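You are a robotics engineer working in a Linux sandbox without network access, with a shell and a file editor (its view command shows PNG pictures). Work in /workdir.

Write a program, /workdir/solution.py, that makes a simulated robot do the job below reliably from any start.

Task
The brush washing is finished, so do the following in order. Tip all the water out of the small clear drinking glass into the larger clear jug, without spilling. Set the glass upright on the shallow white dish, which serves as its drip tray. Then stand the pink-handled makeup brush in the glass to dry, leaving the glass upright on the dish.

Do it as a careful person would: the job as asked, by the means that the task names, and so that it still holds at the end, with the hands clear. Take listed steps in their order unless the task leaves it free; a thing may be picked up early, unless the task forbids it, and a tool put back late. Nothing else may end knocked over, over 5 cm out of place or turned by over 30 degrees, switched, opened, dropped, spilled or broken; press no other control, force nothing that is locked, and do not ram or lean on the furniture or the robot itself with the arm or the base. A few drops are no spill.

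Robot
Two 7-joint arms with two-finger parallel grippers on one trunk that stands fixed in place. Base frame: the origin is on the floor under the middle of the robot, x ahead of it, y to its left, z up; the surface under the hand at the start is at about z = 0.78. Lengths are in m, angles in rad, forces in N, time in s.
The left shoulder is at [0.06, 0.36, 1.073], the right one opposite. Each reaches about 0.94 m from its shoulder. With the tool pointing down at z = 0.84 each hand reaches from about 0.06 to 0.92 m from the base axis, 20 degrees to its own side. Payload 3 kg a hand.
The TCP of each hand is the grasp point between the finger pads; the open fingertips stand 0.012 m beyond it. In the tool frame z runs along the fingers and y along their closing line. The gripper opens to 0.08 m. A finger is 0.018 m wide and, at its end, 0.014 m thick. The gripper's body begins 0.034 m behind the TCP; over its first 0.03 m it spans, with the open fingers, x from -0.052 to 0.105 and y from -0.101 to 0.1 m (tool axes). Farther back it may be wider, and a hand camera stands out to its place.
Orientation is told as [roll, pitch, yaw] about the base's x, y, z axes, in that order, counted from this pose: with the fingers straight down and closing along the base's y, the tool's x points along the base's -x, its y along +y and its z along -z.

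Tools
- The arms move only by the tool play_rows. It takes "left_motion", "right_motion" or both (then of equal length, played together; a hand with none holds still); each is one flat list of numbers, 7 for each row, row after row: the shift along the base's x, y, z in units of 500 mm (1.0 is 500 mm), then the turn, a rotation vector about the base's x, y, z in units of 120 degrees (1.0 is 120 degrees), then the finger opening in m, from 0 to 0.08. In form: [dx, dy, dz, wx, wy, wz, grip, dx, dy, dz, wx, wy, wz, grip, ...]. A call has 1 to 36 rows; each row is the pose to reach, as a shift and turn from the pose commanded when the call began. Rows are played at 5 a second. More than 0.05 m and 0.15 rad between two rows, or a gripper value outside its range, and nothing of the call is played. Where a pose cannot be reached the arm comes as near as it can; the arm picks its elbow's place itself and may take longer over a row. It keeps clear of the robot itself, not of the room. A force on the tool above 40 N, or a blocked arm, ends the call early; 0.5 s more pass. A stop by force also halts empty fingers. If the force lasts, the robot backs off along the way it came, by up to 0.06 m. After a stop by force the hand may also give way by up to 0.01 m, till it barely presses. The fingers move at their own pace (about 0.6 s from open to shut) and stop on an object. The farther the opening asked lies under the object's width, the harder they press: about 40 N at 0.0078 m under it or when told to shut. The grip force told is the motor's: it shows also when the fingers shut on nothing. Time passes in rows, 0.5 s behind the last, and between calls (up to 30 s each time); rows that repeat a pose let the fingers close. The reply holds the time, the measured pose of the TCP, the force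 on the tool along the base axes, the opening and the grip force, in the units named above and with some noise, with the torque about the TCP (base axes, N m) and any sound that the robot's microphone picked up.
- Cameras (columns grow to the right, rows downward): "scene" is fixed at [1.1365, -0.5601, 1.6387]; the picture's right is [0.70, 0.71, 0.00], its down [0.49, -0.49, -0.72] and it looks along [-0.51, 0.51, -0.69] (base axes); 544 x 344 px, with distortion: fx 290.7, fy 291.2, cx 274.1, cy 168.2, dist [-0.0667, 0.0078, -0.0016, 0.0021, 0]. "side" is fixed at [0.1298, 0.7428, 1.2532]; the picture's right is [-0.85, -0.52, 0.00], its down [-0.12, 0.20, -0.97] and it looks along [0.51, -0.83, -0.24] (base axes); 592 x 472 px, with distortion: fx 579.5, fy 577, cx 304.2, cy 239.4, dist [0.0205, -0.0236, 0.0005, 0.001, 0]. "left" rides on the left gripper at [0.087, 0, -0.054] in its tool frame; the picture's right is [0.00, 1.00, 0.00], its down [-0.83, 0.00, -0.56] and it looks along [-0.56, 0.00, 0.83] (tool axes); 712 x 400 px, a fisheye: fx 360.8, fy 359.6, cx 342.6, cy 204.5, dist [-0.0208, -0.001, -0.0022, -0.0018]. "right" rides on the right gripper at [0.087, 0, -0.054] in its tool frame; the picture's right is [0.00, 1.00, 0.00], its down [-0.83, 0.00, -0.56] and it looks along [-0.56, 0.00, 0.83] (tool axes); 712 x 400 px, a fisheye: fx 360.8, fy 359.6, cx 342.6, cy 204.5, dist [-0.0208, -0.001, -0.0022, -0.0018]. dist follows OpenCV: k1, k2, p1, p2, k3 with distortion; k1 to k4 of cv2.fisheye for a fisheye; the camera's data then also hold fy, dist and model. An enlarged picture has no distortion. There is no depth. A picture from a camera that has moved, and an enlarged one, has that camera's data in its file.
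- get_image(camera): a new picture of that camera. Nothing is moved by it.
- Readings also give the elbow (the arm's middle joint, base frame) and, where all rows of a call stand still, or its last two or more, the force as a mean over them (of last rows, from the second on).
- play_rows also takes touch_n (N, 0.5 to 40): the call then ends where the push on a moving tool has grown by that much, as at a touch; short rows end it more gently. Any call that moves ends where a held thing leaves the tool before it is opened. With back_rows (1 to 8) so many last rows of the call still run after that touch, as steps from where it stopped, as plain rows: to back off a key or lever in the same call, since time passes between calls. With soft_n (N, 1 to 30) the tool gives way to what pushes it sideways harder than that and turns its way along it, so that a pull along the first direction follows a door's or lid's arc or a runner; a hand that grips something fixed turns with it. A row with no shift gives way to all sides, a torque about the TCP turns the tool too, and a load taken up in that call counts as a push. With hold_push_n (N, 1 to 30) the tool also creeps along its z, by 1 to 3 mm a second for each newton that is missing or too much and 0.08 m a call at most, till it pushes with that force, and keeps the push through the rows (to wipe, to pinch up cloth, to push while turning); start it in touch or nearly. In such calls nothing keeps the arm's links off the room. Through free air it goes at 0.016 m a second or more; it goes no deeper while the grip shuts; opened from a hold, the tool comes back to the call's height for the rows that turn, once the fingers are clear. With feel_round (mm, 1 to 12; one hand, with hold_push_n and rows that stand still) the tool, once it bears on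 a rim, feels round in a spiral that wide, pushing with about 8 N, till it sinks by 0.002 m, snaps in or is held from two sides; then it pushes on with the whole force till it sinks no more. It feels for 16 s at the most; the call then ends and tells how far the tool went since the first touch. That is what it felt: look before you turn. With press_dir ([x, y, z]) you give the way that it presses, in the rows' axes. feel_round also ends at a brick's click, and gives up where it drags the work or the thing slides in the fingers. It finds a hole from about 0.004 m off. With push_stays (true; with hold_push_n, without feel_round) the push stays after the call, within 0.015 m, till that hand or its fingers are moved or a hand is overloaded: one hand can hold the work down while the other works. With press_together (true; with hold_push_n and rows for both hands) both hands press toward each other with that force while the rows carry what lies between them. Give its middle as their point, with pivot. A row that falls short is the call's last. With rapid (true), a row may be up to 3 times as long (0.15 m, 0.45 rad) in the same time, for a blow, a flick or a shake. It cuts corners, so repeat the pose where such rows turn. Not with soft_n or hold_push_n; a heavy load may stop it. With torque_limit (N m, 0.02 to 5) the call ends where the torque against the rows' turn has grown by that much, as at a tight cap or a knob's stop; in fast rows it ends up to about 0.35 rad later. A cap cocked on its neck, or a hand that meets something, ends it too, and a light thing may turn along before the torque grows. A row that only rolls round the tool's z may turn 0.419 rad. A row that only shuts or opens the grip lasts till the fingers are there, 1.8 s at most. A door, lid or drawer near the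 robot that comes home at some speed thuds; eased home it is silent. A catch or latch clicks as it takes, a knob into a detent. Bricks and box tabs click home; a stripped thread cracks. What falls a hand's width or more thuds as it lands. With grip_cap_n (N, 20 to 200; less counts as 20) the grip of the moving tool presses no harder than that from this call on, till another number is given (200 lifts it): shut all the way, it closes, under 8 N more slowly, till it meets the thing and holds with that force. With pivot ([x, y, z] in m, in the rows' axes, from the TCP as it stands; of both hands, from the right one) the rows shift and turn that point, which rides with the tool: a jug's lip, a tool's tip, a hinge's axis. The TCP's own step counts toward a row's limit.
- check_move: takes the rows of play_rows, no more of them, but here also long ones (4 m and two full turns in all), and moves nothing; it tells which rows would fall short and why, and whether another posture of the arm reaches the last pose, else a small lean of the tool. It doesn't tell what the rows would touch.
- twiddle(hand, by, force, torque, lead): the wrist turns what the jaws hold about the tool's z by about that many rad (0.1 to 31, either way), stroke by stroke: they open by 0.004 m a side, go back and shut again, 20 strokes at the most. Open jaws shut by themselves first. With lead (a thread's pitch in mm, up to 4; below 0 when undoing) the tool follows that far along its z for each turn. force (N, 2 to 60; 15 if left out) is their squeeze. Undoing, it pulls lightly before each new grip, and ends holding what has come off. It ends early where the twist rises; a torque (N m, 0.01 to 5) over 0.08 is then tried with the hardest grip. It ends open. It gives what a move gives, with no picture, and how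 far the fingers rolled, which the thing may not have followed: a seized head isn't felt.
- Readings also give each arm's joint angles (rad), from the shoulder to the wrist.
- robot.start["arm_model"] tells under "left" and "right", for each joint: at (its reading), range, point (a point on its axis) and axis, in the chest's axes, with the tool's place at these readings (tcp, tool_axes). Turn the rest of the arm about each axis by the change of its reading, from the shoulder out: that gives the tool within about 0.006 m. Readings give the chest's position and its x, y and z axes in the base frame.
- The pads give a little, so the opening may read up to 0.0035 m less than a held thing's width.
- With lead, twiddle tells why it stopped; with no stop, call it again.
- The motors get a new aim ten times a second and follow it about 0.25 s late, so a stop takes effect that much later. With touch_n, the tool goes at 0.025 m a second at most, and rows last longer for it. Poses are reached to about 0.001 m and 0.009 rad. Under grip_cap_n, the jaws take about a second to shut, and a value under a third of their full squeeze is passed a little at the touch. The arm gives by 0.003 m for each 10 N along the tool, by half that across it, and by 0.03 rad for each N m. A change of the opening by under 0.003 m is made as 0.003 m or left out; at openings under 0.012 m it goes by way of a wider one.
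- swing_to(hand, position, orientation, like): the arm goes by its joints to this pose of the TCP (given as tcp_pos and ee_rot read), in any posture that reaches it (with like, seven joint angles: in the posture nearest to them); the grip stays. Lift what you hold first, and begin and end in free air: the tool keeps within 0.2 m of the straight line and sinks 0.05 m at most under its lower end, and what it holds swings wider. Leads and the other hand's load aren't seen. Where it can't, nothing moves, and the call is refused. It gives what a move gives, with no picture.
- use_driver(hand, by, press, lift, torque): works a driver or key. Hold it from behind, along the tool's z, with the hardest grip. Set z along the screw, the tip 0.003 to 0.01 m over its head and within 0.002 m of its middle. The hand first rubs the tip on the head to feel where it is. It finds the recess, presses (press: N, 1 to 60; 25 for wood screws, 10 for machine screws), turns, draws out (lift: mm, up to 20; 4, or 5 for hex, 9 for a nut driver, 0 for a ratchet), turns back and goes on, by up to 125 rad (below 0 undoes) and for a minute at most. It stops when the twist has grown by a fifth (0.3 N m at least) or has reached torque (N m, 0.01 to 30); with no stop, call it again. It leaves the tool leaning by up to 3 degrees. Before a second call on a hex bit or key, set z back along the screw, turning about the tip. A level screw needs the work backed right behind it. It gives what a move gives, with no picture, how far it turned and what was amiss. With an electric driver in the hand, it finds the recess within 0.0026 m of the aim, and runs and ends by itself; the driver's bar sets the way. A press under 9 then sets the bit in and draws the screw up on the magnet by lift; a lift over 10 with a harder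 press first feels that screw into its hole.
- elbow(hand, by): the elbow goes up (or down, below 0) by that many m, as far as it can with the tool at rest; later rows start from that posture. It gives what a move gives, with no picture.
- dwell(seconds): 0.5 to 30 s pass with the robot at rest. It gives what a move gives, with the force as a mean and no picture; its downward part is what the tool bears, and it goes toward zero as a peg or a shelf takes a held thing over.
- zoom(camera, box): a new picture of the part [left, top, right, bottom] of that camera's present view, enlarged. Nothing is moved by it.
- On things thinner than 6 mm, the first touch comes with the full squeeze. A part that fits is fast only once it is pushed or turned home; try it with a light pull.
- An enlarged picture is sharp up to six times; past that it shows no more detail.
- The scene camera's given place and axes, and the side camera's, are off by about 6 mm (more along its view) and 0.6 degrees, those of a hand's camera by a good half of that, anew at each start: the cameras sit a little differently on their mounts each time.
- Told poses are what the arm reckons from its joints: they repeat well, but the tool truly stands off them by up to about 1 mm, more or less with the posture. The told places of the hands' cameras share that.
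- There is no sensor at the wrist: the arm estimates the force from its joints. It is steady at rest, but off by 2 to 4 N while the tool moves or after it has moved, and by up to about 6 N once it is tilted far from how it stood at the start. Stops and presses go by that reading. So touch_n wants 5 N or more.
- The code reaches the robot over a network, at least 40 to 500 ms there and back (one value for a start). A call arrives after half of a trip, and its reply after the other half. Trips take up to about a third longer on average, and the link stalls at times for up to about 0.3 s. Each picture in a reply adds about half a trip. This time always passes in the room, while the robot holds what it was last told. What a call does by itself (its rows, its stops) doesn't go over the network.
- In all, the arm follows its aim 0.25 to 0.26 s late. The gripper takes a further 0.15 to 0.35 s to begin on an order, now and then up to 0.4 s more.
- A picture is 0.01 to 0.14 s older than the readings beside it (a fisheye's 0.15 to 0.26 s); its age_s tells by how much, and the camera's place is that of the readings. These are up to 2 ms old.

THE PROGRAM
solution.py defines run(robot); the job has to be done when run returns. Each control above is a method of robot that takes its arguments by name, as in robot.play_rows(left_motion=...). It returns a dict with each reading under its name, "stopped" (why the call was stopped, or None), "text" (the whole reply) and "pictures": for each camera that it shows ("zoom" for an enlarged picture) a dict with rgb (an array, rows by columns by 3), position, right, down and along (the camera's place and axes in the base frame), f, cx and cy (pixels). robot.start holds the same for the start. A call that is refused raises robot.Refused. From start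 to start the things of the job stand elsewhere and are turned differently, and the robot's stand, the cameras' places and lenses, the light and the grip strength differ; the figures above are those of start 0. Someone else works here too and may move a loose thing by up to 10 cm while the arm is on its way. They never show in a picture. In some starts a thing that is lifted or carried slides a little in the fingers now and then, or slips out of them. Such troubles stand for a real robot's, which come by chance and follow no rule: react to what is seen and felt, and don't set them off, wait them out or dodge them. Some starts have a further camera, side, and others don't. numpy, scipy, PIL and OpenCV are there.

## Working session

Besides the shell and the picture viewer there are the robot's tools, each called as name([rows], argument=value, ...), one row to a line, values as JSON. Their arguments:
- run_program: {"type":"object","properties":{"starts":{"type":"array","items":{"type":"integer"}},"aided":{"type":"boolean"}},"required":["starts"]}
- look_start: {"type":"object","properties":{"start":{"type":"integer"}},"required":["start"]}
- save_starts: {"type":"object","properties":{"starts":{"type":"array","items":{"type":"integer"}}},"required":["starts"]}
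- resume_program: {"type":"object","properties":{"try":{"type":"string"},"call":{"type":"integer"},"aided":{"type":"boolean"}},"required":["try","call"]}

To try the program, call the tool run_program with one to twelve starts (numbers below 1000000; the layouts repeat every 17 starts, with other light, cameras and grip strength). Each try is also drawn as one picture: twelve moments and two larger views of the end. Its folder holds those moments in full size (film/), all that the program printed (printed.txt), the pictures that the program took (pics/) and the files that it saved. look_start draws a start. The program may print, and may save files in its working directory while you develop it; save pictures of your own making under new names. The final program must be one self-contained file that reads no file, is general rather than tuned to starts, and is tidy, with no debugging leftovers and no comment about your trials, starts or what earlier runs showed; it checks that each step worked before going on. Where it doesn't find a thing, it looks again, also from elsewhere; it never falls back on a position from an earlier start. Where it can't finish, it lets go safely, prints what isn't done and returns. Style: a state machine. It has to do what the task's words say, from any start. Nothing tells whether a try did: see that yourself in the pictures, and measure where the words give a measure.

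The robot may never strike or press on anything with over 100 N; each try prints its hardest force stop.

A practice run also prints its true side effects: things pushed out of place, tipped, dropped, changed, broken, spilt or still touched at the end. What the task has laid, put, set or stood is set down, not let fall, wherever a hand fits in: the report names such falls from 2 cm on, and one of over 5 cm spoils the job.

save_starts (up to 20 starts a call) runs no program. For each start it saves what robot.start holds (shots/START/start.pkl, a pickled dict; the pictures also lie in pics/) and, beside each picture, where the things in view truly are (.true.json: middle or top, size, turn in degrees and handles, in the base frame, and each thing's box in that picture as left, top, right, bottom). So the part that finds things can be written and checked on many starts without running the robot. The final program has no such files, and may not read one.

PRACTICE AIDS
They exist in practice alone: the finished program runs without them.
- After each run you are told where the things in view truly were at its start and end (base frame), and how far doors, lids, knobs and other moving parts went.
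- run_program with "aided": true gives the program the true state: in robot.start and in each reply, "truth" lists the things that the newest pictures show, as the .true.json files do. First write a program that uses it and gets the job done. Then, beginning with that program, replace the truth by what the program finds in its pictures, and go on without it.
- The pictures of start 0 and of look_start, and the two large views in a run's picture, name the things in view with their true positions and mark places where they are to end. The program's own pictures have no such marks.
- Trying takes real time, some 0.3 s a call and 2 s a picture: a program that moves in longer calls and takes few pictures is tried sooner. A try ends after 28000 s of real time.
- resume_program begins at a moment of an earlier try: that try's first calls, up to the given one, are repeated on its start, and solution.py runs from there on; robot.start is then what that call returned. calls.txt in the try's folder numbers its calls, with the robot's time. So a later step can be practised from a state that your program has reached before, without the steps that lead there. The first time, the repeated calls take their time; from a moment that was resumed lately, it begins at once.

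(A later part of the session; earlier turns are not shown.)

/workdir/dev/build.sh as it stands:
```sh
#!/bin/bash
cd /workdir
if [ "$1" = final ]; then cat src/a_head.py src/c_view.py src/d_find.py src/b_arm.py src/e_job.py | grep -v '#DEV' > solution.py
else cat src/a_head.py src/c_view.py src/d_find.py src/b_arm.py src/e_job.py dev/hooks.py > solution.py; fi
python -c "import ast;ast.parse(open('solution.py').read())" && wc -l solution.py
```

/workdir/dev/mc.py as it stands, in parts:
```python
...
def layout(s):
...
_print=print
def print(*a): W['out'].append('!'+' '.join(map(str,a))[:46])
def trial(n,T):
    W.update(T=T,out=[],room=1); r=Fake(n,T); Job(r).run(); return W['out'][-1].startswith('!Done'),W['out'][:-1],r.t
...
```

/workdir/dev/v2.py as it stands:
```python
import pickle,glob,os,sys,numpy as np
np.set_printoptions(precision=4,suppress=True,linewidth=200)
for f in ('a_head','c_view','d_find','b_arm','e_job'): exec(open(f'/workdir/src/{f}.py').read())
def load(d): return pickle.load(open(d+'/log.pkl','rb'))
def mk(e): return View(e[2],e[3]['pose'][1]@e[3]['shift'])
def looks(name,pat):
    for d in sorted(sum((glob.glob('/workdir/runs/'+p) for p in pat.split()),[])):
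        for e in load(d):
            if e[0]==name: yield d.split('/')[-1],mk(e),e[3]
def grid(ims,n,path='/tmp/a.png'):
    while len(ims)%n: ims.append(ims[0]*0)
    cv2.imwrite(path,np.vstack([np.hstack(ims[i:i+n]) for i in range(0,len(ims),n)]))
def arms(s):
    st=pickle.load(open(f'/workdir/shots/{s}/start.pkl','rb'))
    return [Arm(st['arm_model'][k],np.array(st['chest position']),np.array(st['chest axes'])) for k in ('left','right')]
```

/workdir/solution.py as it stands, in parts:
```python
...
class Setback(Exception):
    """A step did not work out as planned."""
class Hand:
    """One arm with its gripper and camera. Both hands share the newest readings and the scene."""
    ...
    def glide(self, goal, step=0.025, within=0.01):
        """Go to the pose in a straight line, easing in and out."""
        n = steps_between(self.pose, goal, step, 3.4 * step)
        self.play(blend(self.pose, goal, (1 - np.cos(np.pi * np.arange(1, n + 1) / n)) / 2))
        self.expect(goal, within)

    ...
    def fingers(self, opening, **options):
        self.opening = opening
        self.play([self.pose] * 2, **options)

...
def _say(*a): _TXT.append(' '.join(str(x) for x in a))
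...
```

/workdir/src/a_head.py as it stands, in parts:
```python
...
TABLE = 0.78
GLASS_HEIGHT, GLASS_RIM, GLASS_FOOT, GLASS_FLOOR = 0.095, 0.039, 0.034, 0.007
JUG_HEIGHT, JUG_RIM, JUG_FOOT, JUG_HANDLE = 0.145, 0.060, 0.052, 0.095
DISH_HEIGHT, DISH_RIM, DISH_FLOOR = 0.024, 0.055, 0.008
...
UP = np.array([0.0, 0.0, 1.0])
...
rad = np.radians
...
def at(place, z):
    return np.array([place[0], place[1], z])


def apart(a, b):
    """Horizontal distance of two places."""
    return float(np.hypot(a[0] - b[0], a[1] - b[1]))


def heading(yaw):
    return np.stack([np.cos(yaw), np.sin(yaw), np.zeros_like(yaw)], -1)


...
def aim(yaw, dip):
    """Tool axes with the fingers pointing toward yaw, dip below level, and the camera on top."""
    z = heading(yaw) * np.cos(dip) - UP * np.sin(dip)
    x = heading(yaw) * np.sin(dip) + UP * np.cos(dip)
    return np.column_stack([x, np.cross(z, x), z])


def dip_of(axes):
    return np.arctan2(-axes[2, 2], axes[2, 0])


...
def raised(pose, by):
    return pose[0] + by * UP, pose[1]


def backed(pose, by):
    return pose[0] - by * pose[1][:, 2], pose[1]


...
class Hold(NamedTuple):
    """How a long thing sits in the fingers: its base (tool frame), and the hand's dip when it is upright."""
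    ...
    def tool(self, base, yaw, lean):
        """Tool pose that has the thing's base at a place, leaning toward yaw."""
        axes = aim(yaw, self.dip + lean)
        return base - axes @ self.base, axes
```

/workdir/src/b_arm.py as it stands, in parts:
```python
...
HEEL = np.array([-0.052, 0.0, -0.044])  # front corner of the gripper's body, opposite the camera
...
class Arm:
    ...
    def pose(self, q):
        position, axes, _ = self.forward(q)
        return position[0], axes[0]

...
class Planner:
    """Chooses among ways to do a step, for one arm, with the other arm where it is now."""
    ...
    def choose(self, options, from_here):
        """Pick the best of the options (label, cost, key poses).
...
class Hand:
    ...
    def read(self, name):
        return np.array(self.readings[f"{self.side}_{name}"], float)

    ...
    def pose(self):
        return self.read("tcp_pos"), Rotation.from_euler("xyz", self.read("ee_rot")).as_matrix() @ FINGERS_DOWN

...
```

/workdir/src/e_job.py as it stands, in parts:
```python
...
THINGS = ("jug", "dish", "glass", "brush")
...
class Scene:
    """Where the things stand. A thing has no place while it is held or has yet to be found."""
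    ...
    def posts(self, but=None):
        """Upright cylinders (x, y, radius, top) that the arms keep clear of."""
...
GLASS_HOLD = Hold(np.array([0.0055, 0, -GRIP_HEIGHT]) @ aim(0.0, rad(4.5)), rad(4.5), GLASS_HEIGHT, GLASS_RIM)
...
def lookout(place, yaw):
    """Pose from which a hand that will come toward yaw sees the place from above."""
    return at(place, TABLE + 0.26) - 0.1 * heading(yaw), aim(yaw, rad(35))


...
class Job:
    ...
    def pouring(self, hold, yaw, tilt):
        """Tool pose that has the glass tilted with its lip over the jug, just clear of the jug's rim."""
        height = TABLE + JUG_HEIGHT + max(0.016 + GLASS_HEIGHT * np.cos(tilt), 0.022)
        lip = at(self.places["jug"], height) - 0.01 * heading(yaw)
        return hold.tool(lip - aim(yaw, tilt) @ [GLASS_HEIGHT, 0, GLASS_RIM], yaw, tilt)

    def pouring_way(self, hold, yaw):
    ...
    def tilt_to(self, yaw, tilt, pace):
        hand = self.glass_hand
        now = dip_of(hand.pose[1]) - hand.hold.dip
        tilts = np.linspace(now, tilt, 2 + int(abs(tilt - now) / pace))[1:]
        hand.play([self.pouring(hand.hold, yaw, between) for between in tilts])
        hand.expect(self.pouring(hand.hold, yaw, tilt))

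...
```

```bash
cd /workdir; export OMP_NUM_THREADS=1 OPENBLAS_NUM_THREADS=1
cat > /tmp/d.py <<'E'
__name__='x'
exec(open('/workdir/dev/mc.py').read())
for n in range(17):
    T=layout(n); edge=np.sort(T['clutter'][:,0])[8]
    _print(n,' '.join(f"{k} {T[k][0]:.3f},{T[k][1]:+.3f}" for k in THINGS),f"jyaw {np.degrees(T['jyaw']):4.0f} byaw {np.degrees(T['byaw']):4.0f} clutter {edge:.2f} jug-dish {apart(T['jug'],T['dish']):.3f} jug-glass {apart(T['jug'],T['glass']):.3f} sh-jug {apart(T['jug'],(.06,.36)):.3f} sh-dish {apart(T['dish'],(.06,.36)):.3f}")
E
python /tmp/d.py
```

```text
0 jug 0.683,+0.079 dish 0.578,-0.171 glass 0.704,+0.265 brush 0.729,-0.414 jyaw   10 byaw -162 clutter 0.80 jug-dish 0.271 jug-glass 0.188 sh-jug 0.683 sh-dish 0.742
1 jug 0.710,+0.047 dish 0.629,-0.160 glass 0.732,+0.442 brush 0.789,-0.269 jyaw   18 byaw   63 clutter 0.84 jug-dish 0.222 jug-glass 0.396 sh-jug 0.722 sh-dish 0.771
2 jug 0.658,+0.090 dish 0.586,-0.179 glass 0.564,+0.358 brush 0.754,-0.345 jyaw  -46 byaw   89 clutter 0.82 jug-dish 0.278 jug-glass 0.284 sh-jug 0.656 sh-dish 0.753
3 jug 0.641,+0.086 dish 0.592,-0.110 glass 0.651,+0.284 brush 0.583,-0.366 jyaw  137 byaw   16 clutter 0.82 jug-dish 0.202 jug-glass 0.198 sh-jug 0.642 sh-dish 0.710
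4 jug 0.582,+0.093 dish 0.603,-0.199 glass 0.717,+0.464 brush 0.595,-0.404 jyaw  -25 byaw  -91 clutter 0.80 jug-dish 0.292 jug-glass 0.395 sh-jug 0.586 sh-dish 0.779
5 jug 0.643,+0.088 dish 0.598,-0.138 glass 0.764,+0.375 brush 0.691,-0.280 jyaw -128 byaw  179 clutter 0.80 jug-dish 0.230 jug-glass 0.312 sh-jug 0.644 sh-dish 0.733
6 jug 0.710,+0.014 dish 0.633,-0.175 glass 0.681,+0.251 brush 0.627,-0.312 jyaw  146 byaw  -83 clutter 0.84 jug-dish 0.205 jug-glass 0.238 sh-jug 0.736 sh-dish 0.784
7 jug 0.665,-0.001 dish 0.665,-0.246 glass 0.564,+0.322 brush 0.667,-0.545 jyaw  -27 byaw  -25 clutter 0.84 jug-dish 0.245 jug-glass 0.338 sh-jug 0.704 sh-dish 0.856
8 jug 0.596,+0.002 dish 0.721,-0.238 glass 0.647,+0.291 brush 0.620,-0.374 jyaw   91 byaw  -59 clutter 0.80 jug-dish 0.270 jug-glass 0.294 sh-jug 0.645 sh-dish 0.891
9 jug 0.372,+0.128 dish 0.353,-0.261 glass 0.518,+0.459 brush 0.306,-0.389 jyaw -177 byaw  -80 clutter 0.58 jug-dish 0.389 jug-glass 0.362 sh-jug 0.389 sh-dish 0.687
10 jug 0.638,+0.124 dish 0.611,-0.075 glass 0.685,+0.296 brush 0.553,-0.242 jyaw  -89 byaw  -69 clutter 0.74 jug-dish 0.201 jug-glass 0.178 sh-jug 0.624 sh-dish 0.702
11 jug 0.656,+0.063 dish 0.614,-0.178 glass 0.757,+0.242 brush 0.676,-0.405 jyaw  176 byaw   80 clutter 0.78 jug-dish 0.245 jug-glass 0.205 sh-jug 0.666 sh-dish 0.772
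12 jug 0.709,+0.090 dish 0.740,-0.120 glass 0.662,+0.286 brush 0.739,-0.363 jyaw -179 byaw   82 clutter 0.90 jug-dish 0.212 jug-glass 0.201 sh-jug 0.703 sh-dish 0.832
13 jug 0.606,+0.085 dish 0.651,-0.114 glass 0.741,+0.261 brush 0.700,-0.276 jyaw -154 byaw    5 clutter 0.80 jug-dish 0.204 jug-glass 0.222 sh-jug 0.611 sh-dish 0.758
14 jug 0.753,+0.030 dish 0.628,-0.139 glass 0.743,+0.315 brush 0.774,-0.303 jyaw -166 byaw   30 clutter 0.84 jug-dish 0.210 jug-glass 0.285 sh-jug 0.768 sh-dish 0.756
15 jug 0.561,+0.143 dish 0.574,-0.042 glass 0.622,+0.337 brush 0.574,-0.385 jyaw   41 byaw    6 clutter 0.76 jug-dish 0.186 jug-glass 0.203 sh-jug 0.546 sh-dish 0.653
16 jug 0.720,+0.034 dish 0.646,-0.181 glass 0.735,+0.447 brush 0.666,-0.485 jyaw   66 byaw   75 clutter 0.86 jug-dish 0.227 jug-glass 0.414 sh-jug 0.736 sh-dish 0.798
```

```bash
cd /workdir; export OMP_NUM_THREADS=1 OPENBLAS_NUM_THREADS=1
cat > /tmp/s.py <<'E'
exec(open('/workdir/dev/v2.py').read())
L,R=arms(0); rng=np.random.default_rng(int(sys.argv[1]))
qL=np.array([0.117,0.539,0.023,1.466,0.709,1.518,0.997]); qR=np.array([-0.6,-0.14,-0.024,2.185,0.033,1.086,-1.264])
def mkhold(d,h,s): return Hold(np.array([s,0,-h])@aim(0.,rad(d)),rad(d),GLASS_HEIGHT,GLASS_RIM)
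H={'flat':GLASS_HOLD,'s40':mkhold(40,.084,.005),'s55':mkhold(55,.079,.004)}
def way(hold,dish,yaw):
    floor=dish+DISH_FLOOR*UP
    wanting = DISH_HEIGHT + 0.003 - DISH_FLOOR - (HEEL - hold.base) @ hold.up
    lean = np.clip(wanting / (GLASS_FOOT + DISH_RIM), 0, rad(12))
    down = hold.tool(floor + GLASS_FOOT * np.sin(lean) * UP, yaw, lean); away=backed(down,.065)
    first=lookout(dish,yaw) if hold is GLASS_HOLD else raised(backed(down,.04),.14)
    return [first, raised(down, 0.04), down, away, raised(away, 0.17 if hold is GLASS_HOLD else .1)]
n=bad=0
for _ in range(260):
    edge,dy=[(.516,0),(.566,0),(.516,.05)][rng.integers(3)]
    jug=np.array([edge+rng.uniform(.04,.2),rng.uniform(-.005,.1)+dy,TABLE]); dish=np.array([edge+rng.uniform(.05,.21),rng.uniform(-.27,-.09)+dy,TABLE])
    if apart(jug,dish)<.18: continue
    jy=rng.uniform(-np.pi,np.pi); sc=Scene(); sc.places['jug']=jug; sc.handle=jug+JUG_HANDLE*heading(jy) if rng.random()<.85 else None
    out=[]; n+=1
    for k,hold in H.items():
        P=Planner(L,qL,R,qR,sc.posts(),[]); P.report=None
        r=P.choose([(y,.1*abs(y+rad(10)),way(hold,dish,y)) for y in rad(np.arange(-110,61,10))],False)
        out.append(f"{k}: "+(f"{np.degrees(r[0]):4.0f} r{P.report[1]*1e3:4.0f} s{P.report[2]:.2f}" if r else 'none'.ljust(16)))
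        if k=='flat' and r and P.report[1]>.003: break
    else: bad+=1; print(jug[:2].round(3),dish[:2].round(3),f"{np.degrees(jy):5.0f}",sc.handle is not None,f"{apart(dish,(.06,.36)):.2f}",' | '.join(out),flush=True)
print(bad,'of',n)
E
(timeout 500 python /tmp/s.py 1 > /tmp/m1.txt & timeout 500 python /tmp/s.py 2 > /tmp/m2.txt; wait); cat /tmp/m1.txt; tail -1 /tmp/m2.txt; grep -c 'flat: none' /tmp/m1.txt /tmp/m2.txt
```

```text
[0.641 0.012] [ 0.762 -0.242]    93 True 0.92 flat: none             | s40:  -30 r  -6 s0.12 | s55: none            
[0.631 0.097] [ 0.762 -0.244]   170 True 0.93 flat: none             | s40:  -30 r  41 s0.06 | s55: none            
[0.64 0.04] [ 0.731 -0.131]  -141 False 0.83 flat:   30 r   1 s0.30 | s40:   30 r  -1 s0.46 | s55:  -40 r  -5 s0.37
[0.701 0.056] [ 0.774 -0.111]   180 False 0.86 flat:   20 r -18 s0.43 | s40:   30 r  -6 s0.21 | s55:  -40 r -17 s0.37
[0.715 0.092] [ 0.743 -0.266]  -166 True 0.93 flat: none             | s40:  -40 r  47 s0.11 | s55: none            
[0.691 0.097] [ 0.753 -0.243]  -143 False 0.92 flat: none             | s40:  -20 r  58 s0.22 | s55: none            
6 of 217
7 of 210
/tmp/m1.txt:4
/tmp/m2.txt:4
```

```bash
cd /workdir; export OMP_NUM_THREADS=1 OPENBLAS_NUM_THREADS=1; cp src/e_job.py /tmp/e_job_before_skew.py
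python - <<'E'
def rep(a,b):
    global s
    assert s.count(a)==1,a
    s=s.replace(a,b)
p='src/e_job.py'; s=open(p).read()
rep('''        height = TABLE + JUG_HEIGHT + max(0.016 + GLASS_HEIGHT * np.cos(tilt), 0.022)
        lip = at(self.places["jug"], height) - 0.01 * heading(yaw)
        return hold.tool(lip - aim(yaw, tilt) @ [GLASS_HEIGHT, 0, GLASS_RIM], yaw, tilt)
''','''        hand, jug = self.glass_hand, self.places["jug"]
        # Into a far jug the glass is tipped partly sideways, which keeps the wrist within reach.
        toward = yaw - hand.sign * np.interp(apart(jug, hand.arm.shoulder), (0.74, 0.81), (0, rad(30)))
        height = TABLE + JUG_HEIGHT + max(0.016 + GLASS_HEIGHT * np.cos(tilt), 0.022)
        base = at(jug, height) - 0.01 * heading(toward) - aim(toward, tilt) @ [GLASS_HEIGHT, 0, GLASS_RIM]
        axes = aim(toward, tilt) @ aim(toward, 0).T @ aim(yaw, hold.dip)
        return base - axes @ hold.base, axes
''')
rep("        now = dip_of(hand.pose[1]) - hand.hold.dip\n","        now = np.arccos(UP @ hand.pose[1] @ hand.hold.up)\n")
open(p,'w').write(s)
E
cat > /tmp/f.py <<'E'
__name__='x'
exec(open('/workdir/dev/mc.py').read())
for n,jugs in ((14,[(.753,.03),(.758,-.014),(.78,0),(.8,-.01),(.82,-.02),(.85,0)]),(1,[(.74,0),(.78,-.004),(.81,.02)]))[int(sys.argv[1])::2]:
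  for j in jugs:
    T=layout(n); T['jug']=at(j,TABLE); T['clutter']=T['clutter']+[.06,0]; ok,out,t=trial(n,T); _print(n,j,f"{apart(j,(.06,.36)):.3f}",ok,' | '.join(out[:3]),flush=True)
E
(python /tmp/f.py 0 > /tmp/m1.txt & python /tmp/f.py 1 > /tmp/m2.txt; wait); cat /tmp/m1.txt /tmp/m2.txt
```

```text
14 (0.753, 0.03) 0.768 True take_gl:-40 c0.6 r62 s0.41 1.6s | pour:-100 c0.2 r62 s0.30 0.1s | set_gla:-10 c0.5 r47 s0.55 0.3s
14 (0.758, -0.014) 0.792 True take_gl:-30 c0.4 r53 s0.36 1.8s | pour:-90 c0.1 r53 s0.38 0.2s | set_gla:-10 c0.8 r31 s0.64 0.4s
14 (0.78, 0) 0.805 True take_gl:-50 c0.4 r48 s0.37 1.9s | pour:-90 c0.1 r48 s0.57 0.1s | set_gla:-10 c0.5 r49 s0.64 0.3s
14 (0.8, -0.01) 0.827 True take_gl:-50 c0.5 r46 s0.41 1.6s | pour:-85 c0.1 r46 s0.50 0.1s | set_gla:-10 c0.5 r49 s0.64 0.3s
14 (0.82, -0.02) 0.850 True take_gl:-50 c0.6 r46 s0.42 1.5s | pour:-85 c0.2 r46 s0.51 0.2s | set_gla:-10 c0.5 r49 s0.64 0.3s
14 (0.85, 0) 0.868 True take_gl:-50 c0.6 r46 s0.46 1.2s | pour:-80 c0.3 r46 s0.45 0.2s | set_gla:-70 c0.4 r37 s0.54 0.4s
1 (0.74, 0) 0.769 True take_gl:-40 c0.4 r61 s0.37 1.7s | pour:-105 c0.2 r61 s0.36 0.1s | set_gla:-10 c0.5 r49 s0.69 0.3s
1 (0.78, -0.004) 0.807 True take_gl:-50 c0.5 r47 s0.37 1.8s | pour:-90 c0.1 r47 s0.58 0.2s | set_gla:-10 c0.5 r49 s0.69 0.4s
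1 (0.81, 0.02) 0.823 True take_gl:-50 c0.5 r46 s0.47 1.7s | pour:-85 c0.1 r46 s0.56 0.1s | set_gla:-70 c0.4 r52 s0.54 0.3s
```

```bash
cd /workdir; export OMP_NUM_THREADS=1 OPENBLAS_NUM_THREADS=1
cat > dev/trouble.py <<'E'

_KIND = set(); _DONE = set()
def _once(k):
    if k in _KIND and k not in _DONE: _DONE.add(k); _say('TROUBLE', k); return True
def _before(name, f):
    old = getattr(Job, name)
    def new(self): f(self); return old(self)
    setattr(Job, name, new)
def _shift(j, name, d):
    j.places[name] = j.places[name] + np.r_[d, 0]
    if name == 'jug' and j.scene.handle is not None: j.scene.handle = j.scene.handle + np.r_[d, 0]
_before('take_glass', lambda j: _once('glass') and _shift(j, 'glass', (-.06, .075)))
_before('pour', lambda j: _once('jug') and _shift(j, 'jug', (-.05, .08)))
_before('set_glass', lambda j: _once('dish') and _shift(j, 'dish', (.05, -.08)) or _once('nodish') and j.places.pop('dish') is not None and (_ for _ in ()).throw(Setback('test')))
def _b(j):
    if _once('brush'): _shift(j, 'brush', (-.06, -.07)); j.scene.brush_way = Rotation.from_rotvec(UP * .7).apply(j.scene.brush_way)
_before('take_brush', _b)
_rise = Hand.rise
def _drop(h, height):
    if h.hold and h.hold.radius < .03 and _once('drop'):
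        h.glide(raised(h.pose, .07)); h.fingers(.048); h.fingers(0); raise Setback('the held thing left the tool')
    _rise(h, height)
Hand.rise = _drop
_lower = Hand.lower
def _off(h, goal, past, force):
    if h.hold.radius > .03 and _once('off'):
        goal = goal[0] + [0, .105, -.008], goal[1]; h.glide(raised(goal, .05))
    _lower(h, goal, past, force)
Hand.lower = _off
_interp = np.interp
_run = run
def run(robot):
    _KIND.update(_PLAN.get(round(robot.start['left_tcp_pos'][0], 3), '').split())
    if 'skew' in _KIND: np.interp = lambda x, a, b: b[1] if a[0] == .74 else _interp(x, a, b)
    _run(robot)
E
cat > dev/tbuild.py <<'E'
import sys,pickle,subprocess
plan=eval(sys.argv[1]); subprocess.run('dev/build.sh')
P={round(pickle.load(open(f'shots/{s}/start.pkl','rb'))['left_tcp_pos'][0],3):k for s,k in plan.items()}
assert len(P)==len(plan)
open('solution.py','a').write(f'\n_PLAN={P!r}\n'+open('dev/trouble.py').read())
E
python dev/tbuild.py "{7:'glass skew brush',8:'jug drop',10:'dish skew',11:'nodish drop',16:'jug skew glass',4:'off brush'}"; tail -45 solution.py | head -3
```

```text
1315 solution.py
_wrap(Hand, 'fingers', lambda r, h, *a, **k: _say('   fingers', h.read('grip_width'), h.read('grip_force')))
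_print = print
def print(*a): _print(*a); _say('PRINT', *a)
```

run_program(starts=[7,8,10,11,16,4], aided=true)

```text
start 7: the program ran to its end; ended at 150 s after 76 calls; force stops 0; side effects: none; picture: runs/021_start7/film.png
truly, at the start (base frame, m): rinse glass middle [0.564, 0.322, 0.828], turned 110.0 degrees; water jug middle [0.677, -0.007, 0.852], turned -27.0 degrees; trinket dish middle [0.665, -0.246, 0.792], turned -170.0 degrees; makeup brush middle [0.702, -0.561, 0.796], turned -25.0 degrees
truly, at the end (base frame, m): rinse glass middle [0.666, -0.246, 0.836], turned 149.0 degrees; water jug middle [0.677, -0.007, 0.852], turned -27.0 degrees; trinket dish middle [0.666, -0.246, 0.792], turned -170.0 degrees; makeup brush middle [0.678, -0.24, 0.87], turned 43.0 degrees; polish cap middle [0.83, 0.02, 0.821], turned 90.0 degrees; makeup brush middle [0.89, -0.13, 0.796], turned 176.0 degrees; nail polish middle [0.83, 0.02, 0.805], turned 90.0 degrees; lipstick cap middle [0.89, 0.1, 0.83], turned 90.0 degrees; polish cap middle [0.92, 0.0, 0.821], turned 110.0 degrees; lipstick cap middle [0.84, 0.18, 0.83], turned 90.0 degrees; lipstick middle [0.89, 0.1, 0.814], turned 90.0 degrees; lipstick middle [0.84, 0.18, 0.814], turned 90.0 degrees; red flat shoe middle [0.98, -0.242, 0.813], turned -90.0 degrees; nail polish middle [0.92, 0.0, 0.805], turned 110.0 degrees; red flat shoe middle [0.98, -0.338, 0.813], turned -90.0 degrees
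truly, parts that move: right table drawer slides from 0 (shut) to 330 (open) mm: 0 at the start, 0 to 0 on the way, 0 at the end; left table drawer slides from 0 (shut) to 330 (open) mm: 0 at the start, 0 to 0 on the way, 0 at the end; middle table drawer slides from 0 (shut) to 330 (open) mm: 0 at the start, 0 to 0 on the way, 0 at the end; powder compact lid turns from 0 (shut) to 115 (open) degrees: -0 at the start, -0 to -0 on the way, -0 at the end; iron heat dial turns from 0 (shut) to 270 (open) degrees: 0 at the start, 0 to 0 on the way, 0 at the end
TAKE_GLASS: the glass is not where it was seen
TAKE_BRUSH: the brush is not where it was seen
Done: the water is in the jug, the glass on the dish and the brush in the glass.

start 8: the program ran to its end; ended at 190 s after 107 calls; force stops 0; side effects: none; picture: runs/021_start8/film.png
truly, at the start (base frame, m): rinse glass middle [0.647, 0.291, 0.828], turned 128.0 degrees; water jug middle [0.596, 0.015, 0.852], turned 91.0 degrees; trinket dish middle [0.721, -0.238, 0.792], turned 179.0 degrees; makeup brush middle [0.64, -0.407, 0.796], turned -59.0 degrees
truly, at the end (base frame, m): rinse glass middle [0.722, -0.238, 0.836], turned 165.0 degrees; water jug middle [0.608, 0.025, 0.852], turned 94.0 degrees; trinket dish middle [0.721, -0.239, 0.792], turned -179.0 degrees; makeup brush middle [0.735, -0.236, 0.87], turned 28.0 degrees; polish cap middle [0.83, 0.02, 0.821], turned 90.0 degrees; makeup brush middle [0.89, -0.13, 0.796], turned 176.0 degrees; nail polish middle [0.83, 0.02, 0.805], turned 90.0 degrees; polish cap middle [0.92, 0.0, 0.821], turned 110.0 degrees; lipstick cap middle [0.89, 0.1, 0.83], turned 90.0 degrees; lipstick cap middle [0.84, 0.18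, 0.83], turned 90.0 degrees; lipstick middle [0.89, 0.1, 0.814], turned 90.0 degrees; red flat shoe middle [0.98, -0.242, 0.813], turned -90.0 degrees; nail polish middle [0.92, 0.0, 0.805], turned 110.0 degrees; lipstick middle [0.84, 0.18, 0.814], turned 90.0 degrees; red flat shoe middle [0.98, -0.337, 0.813], turned -90.0 degrees
truly, parts that move: left table drawer slides from 0 (shut) to 330 (open) mm: 0 at the start, 0 to 0 on the way, 0 at the end; middle table drawer slides from 0 (shut) to 330 (open) mm: 0 at the start, 0 to 0 on the way, 0 at the end; powder compact lid turns from 0 (shut) to 115 (open) degrees: -0 at the start, -0 to -0 on the way, -0 at the end; soap pump slides from 0 (shut) to 13 (open) mm: -0 at the start, -0 to -0 on the way, -0 at the end; right table drawer slides from 0 (shut) to 330 (open) mm: 0 at the start, 0 to 0 on the way, 0 at the end
POUR: the jug is not to be seen
SET_GLASS: stopped in row 8 (left hand): the arm was blocked; the commanded pose is now the measured one
TAKE_BRUSH: the held thing left the tool
The right hand has lost its load.
Done: the water is in the jug, the glass on the dish and the brush in the glass.

start 10: the program ran to its end; ended at 148 s after 76 calls; force stops 0; side effects: none; picture: runs/021_start10/film.png
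truly, at the start (base frame, m): rinse glass middle [0.685, 0.296, 0.828], turned 156.0 degrees; water jug middle [0.638, 0.111, 0.852], turned -89.0 degrees; trinket dish middle [0.611, -0.075, 0.792], turned 117.0 degrees; makeup brush middle [0.567, -0.278, 0.796], turned -69.0 degrees
truly, at the end (base frame, m): rinse glass middle [0.612, -0.075, 0.836], turned -135.0 degrees; water jug middle [0.638, 0.111, 0.852], turned -89.0 degrees; trinket dish middle [0.611, -0.075, 0.792], turned 117.0 degrees; makeup brush middle [0.622, -0.067, 0.87], turned 47.0 degrees; makeup brush middle [0.84, -0.03, 0.796], turned 176.0 degrees; polish cap middle [0.78, 0.12, 0.821], turned 90.0 degrees; lipstick cap middle [0.79, 0.28, 0.83], turned 90.0 degrees; nail polish middle [0.78, 0.12, 0.805], turned 90.0 degrees; lipstick cap middle [0.84, 0.2, 0.83], turned 90.0 degrees; lipstick middle [0.79, 0.28, 0.814], turned 90.0 degrees; polish cap middle [0.87, 0.1, 0.821], turned 110.0 degrees; lipstick middle [0.84, 0.2, 0.814], turned 90.0 degrees; nail polish middle [0.87, 0.1, 0.805], turned 110.0 degrees; middle table drawer middle [0.669, 0.099, 0.671], slid to 0.0 (shut 0.0, open 0.33); red flat shoe middle [0.93, -0.142, 0.813], turned -90.0 degrees
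truly, parts that move: glass cleaner trigger turns from 0 (shut) to 20 (open) degrees: -0 at the start, -0 to -0 on the way, -0 at the end; middle table drawer slides from 0 (shut) to 330 (open) mm: 0 at the start, 0 to 0 on the way, 0 at the end; powder compact lid turns from 0 (shut) to 115 (open) degrees: -0 at the start, -0 to -0 on the way, -0 at the end; right table drawer slides from 0 (shut) to 330 (open) mm: 0 at the start, 0 to 0 on the way, 0 at the end
SET_GLASS: the dish is not where it was seen
Done: the water is in the jug, the glass on the dish and the brush in the glass.

start 11: the program ran to its end; ended at 182 s after 102 calls; force stops 0; side effects: none; picture: runs/021_start11/film.png
truly, at the start (base frame, m): rinse glass middle [0.757, 0.242, 0.828], turned 143.0 degrees; water jug middle [0.643, 0.064, 0.852], turned 176.0 degrees; trinket dish middle [0.614, -0.178, 0.792], turned -31.0 degrees; makeup brush middle [0.683, -0.367, 0.796], turned 80.0 degrees
truly, at the end (base frame, m): rinse glass middle [0.615, -0.178, 0.836], turned 170.0 degrees; water jug middle [0.643, 0.064, 0.852], turned 176.0 degrees; trinket dish middle [0.615, -0.178, 0.792], turned -30.0 degrees; makeup brush middle [0.627, -0.167, 0.868], turned 18.0 degrees; polish cap middle [0.83, 0.12, 0.821], turned 90.0 degrees; makeup brush middle [0.89, -0.03, 0.796], turned 176.0 degrees; nail polish middle [0.83, 0.12, 0.805], turned 90.0 degrees
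truly, parts that move: right table drawer slides from 0 (shut) to 330 (open) mm: 0 at the start, 0 to 0 on the way, 0 at the end; middle table drawer slides from 0 (shut) to 330 (open) mm: 0 at the start, 0 to 0 on the way, 0 at the end; powder compact lid turns from 0 (shut) to 115 (open) degrees: -0 at the start, -0 to -0 on the way, -0 at the end
SET_GLASS: test
TAKE_BRUSH: the held thing left the tool
The right hand has lost its load.
Done: the water is in the jug, the glass on the dish and the brush in the glass.

start 16: the program ran to its end; ended at 150 s after 75 calls; force stops 0; side effects: none; picture: runs/021_start16/film.png
truly, at the start (base frame, m): rinse glass middle [0.735, 0.447, 0.828], turned 145.0 degrees; water jug middle [0.725, 0.046, 0.852], turned 66.0 degrees; trinket dish middle [0.646, -0.181, 0.792], turned 103.0 degrees; makeup brush middle [0.676, -0.448, 0.796], turned 75.0 degrees
truly, at the end (base frame, m): rinse glass middle [0.652, -0.184, 0.836], turned 176.0 degrees; water jug middle [0.725, 0.046, 0.852], turned 66.0 degrees; trinket dish middle [0.651, -0.184, 0.792], turned 105.0 degrees; makeup brush middle [0.663, -0.178, 0.87], turned 32.0 degrees; polish cap middle [0.88, 0.07, 0.821], turned 90.0 degrees; makeup brush middle [0.94, -0.08, 0.796], turned 176.0 degrees; nail polish middle [0.88, 0.07, 0.805], turned 90.0 degrees; lipstick cap middle [0.89, 0.23, 0.83], turned 90.0 degrees
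truly, parts that move: left table drawer slides from 0 (shut) to 330 (open) mm: 0 at the start, 0 to 0 on the way, 0 at the end; glass cleaner trigger turns from 0 (shut) to 20 (open) degrees: -0 at the start, -0 to -0 on the way, -0 at the end; middle table drawer slides from 0 (shut) to 330 (open) mm: 0 at the start, 0 to 0 on the way, 0 at the end; powder compact lid turns from 0 (shut) to 115 (open) degrees: -0 at the start, -0 to -0 on the way, -0 at the end; right table drawer slides from 0 (shut) to 330 (open) mm: 0 at the start, 0 to 0 on the way, 0 at the end
TAKE_GLASS: the glass is not where it was seen
POUR: the jug is not where it was seen
Done: the water is in the jug, the glass on the dish and the brush in the glass.

start 4: the program ran to its end; ended at 196 s after 92 calls; force stops 0; side effects: none; picture: runs/021_start4/film.png
truly, at the start (base frame, m): rinse glass middle [0.717, 0.464, 0.828], turned -1.0 degrees; water jug middle [0.594, 0.087, 0.852], turned -25.0 degrees; trinket dish middle [0.603, -0.199, 0.792], turned -62.0 degrees; makeup brush middle [0.594, -0.442, 0.796], turned -91.0 degrees
truly, at the end (base frame, m): rinse glass middle [0.606, -0.097, 0.828], turned 29.0 degrees; water jug middle [0.594, 0.087, 0.852], turned -25.0 degrees; trinket dish middle [0.603, -0.199, 0.792], turned -62.0 degrees; makeup brush middle [0.596, -0.441, 0.796], turned -91.0 degrees; lipstick cap middle [0.84, 0.28, 0.83], turned 90.0 degrees; lipstick cap middle [0.95, 0.31, 0.83], turned 90.0 degrees; lipstick middle [0.84, 0.28, 0.814], turned 90.0 degrees; lipstick middle [0.95, 0.31, 0.814], turned 90.0 degrees; lipstick cap middle [0.89, 0.2, 0.83], turned 90.0 degrees; glass cleaner trigger middle [1.103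, 0.47, 1.005], turned to -0.0 degrees (shut 0.0, open 20.0); lid middle [1.04, 0.3, 0.828], turned -90.0 degrees; lipstick middle [0.89, 0.2, 0.814], turned 90.0 degrees; microfiber cloth middle [0.925, 0.49, 0.791], its own corners [[0.993, 0.382, 0.783], [1.013, 0.614, 0.784], [0.833, 0.602, 0.783], [0.854, 0.364, 0.785]], 69% lying open; body butter jar middle [1.04, 0.3, 0.805], turned -90.0 degrees; polish cap middle [0.83, 0.12, 0.821], turned 90.0 degrees; powder compact lid middle [0.998, 0.2, 0.796], turned to -0.0 degrees (shut 0.0, open 115.0)
truly, parts that move: left table drawer slides from 0 (shut) to 330 (open) mm: 0 at the start, 0 to 0 on the way, 0 at the end; glass cleaner trigger turns from 0 (shut) to 20 (open) degrees: -0 at the start, -0 to -0 on the way, -0 at the end; middle table drawer slides from 0 (shut) to 330 (open) mm: 0 at the start, 0 to 0 on the way, 0 at the end; powder compact lid turns from 0 (shut) to 115 (open) degrees: -0 at the start, -0 to -0 on the way, -0 at the end; right table drawer slides from 0 (shut) to 330 (open) mm: 0 at the start, 0 to 0 on the way, 0 at the end; iron heat dial turns from 0 (shut) to 270 (open) degrees: 0 at the start, 0 to 0 on the way, 0 at the end
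SET_GLASS: the glass is not where it was seen
TAKE_BRUSH: the brush is not where it was seen
STAND_BRUSH: the glass is not to be seen
STAND_BRUSH: the glass does not stand in the middle of the dish
TAKE_GLASS: the glass is not where it was seen
TAKE_GLASS: the left arm has no free way
TAKE_GLASS: the left arm has no free way
TAKE_GLASS: the left arm has no free way
TAKE_GLASS: the left arm has no free way
Not done: setting the glass on the dish; standing the brush in the glass
```

```bash
cd /workdir; ls; ls runs | tail -30; wc -l src/*.py; cat dev/build.sh
```

```text
dev
pics
runs
shots
solution.py
src
start0
013_start1
014_start14
014_start2
014_start3
014_start4
014_start6
014_start7
014_start9
015_start6
016_start6
017_start1
017_start13
017_start14
017_start4
017_start5
017_start6
018_start1
019_start1
020_start1
020_start13
020_start14
020_start2
020_start5
020_start9
021_start10
021_start11
021_start16
021_start4
021_start7
021_start8
  122 src/a_head.py
  335 src/b_arm.py
  150 src/c_view.py
  203 src/d_find.py
  452 src/e_job.py
 1262 total
#!/bin/bash
cd /workdir
if [ "$1" = final ]; then cat src/a_head.py src/c_view.py src/d_find.py src/b_arm.py src/e_job.py | grep -v '#DEV' > solution.py
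else cat src/a_head.py src/c_view.py src/d_find.py src/b_arm.py src/e_job.py dev/hooks.py > solution.py; fi
python -c "import ast;ast.parse(open('solution.py').read())" && wc -l solution.py
```

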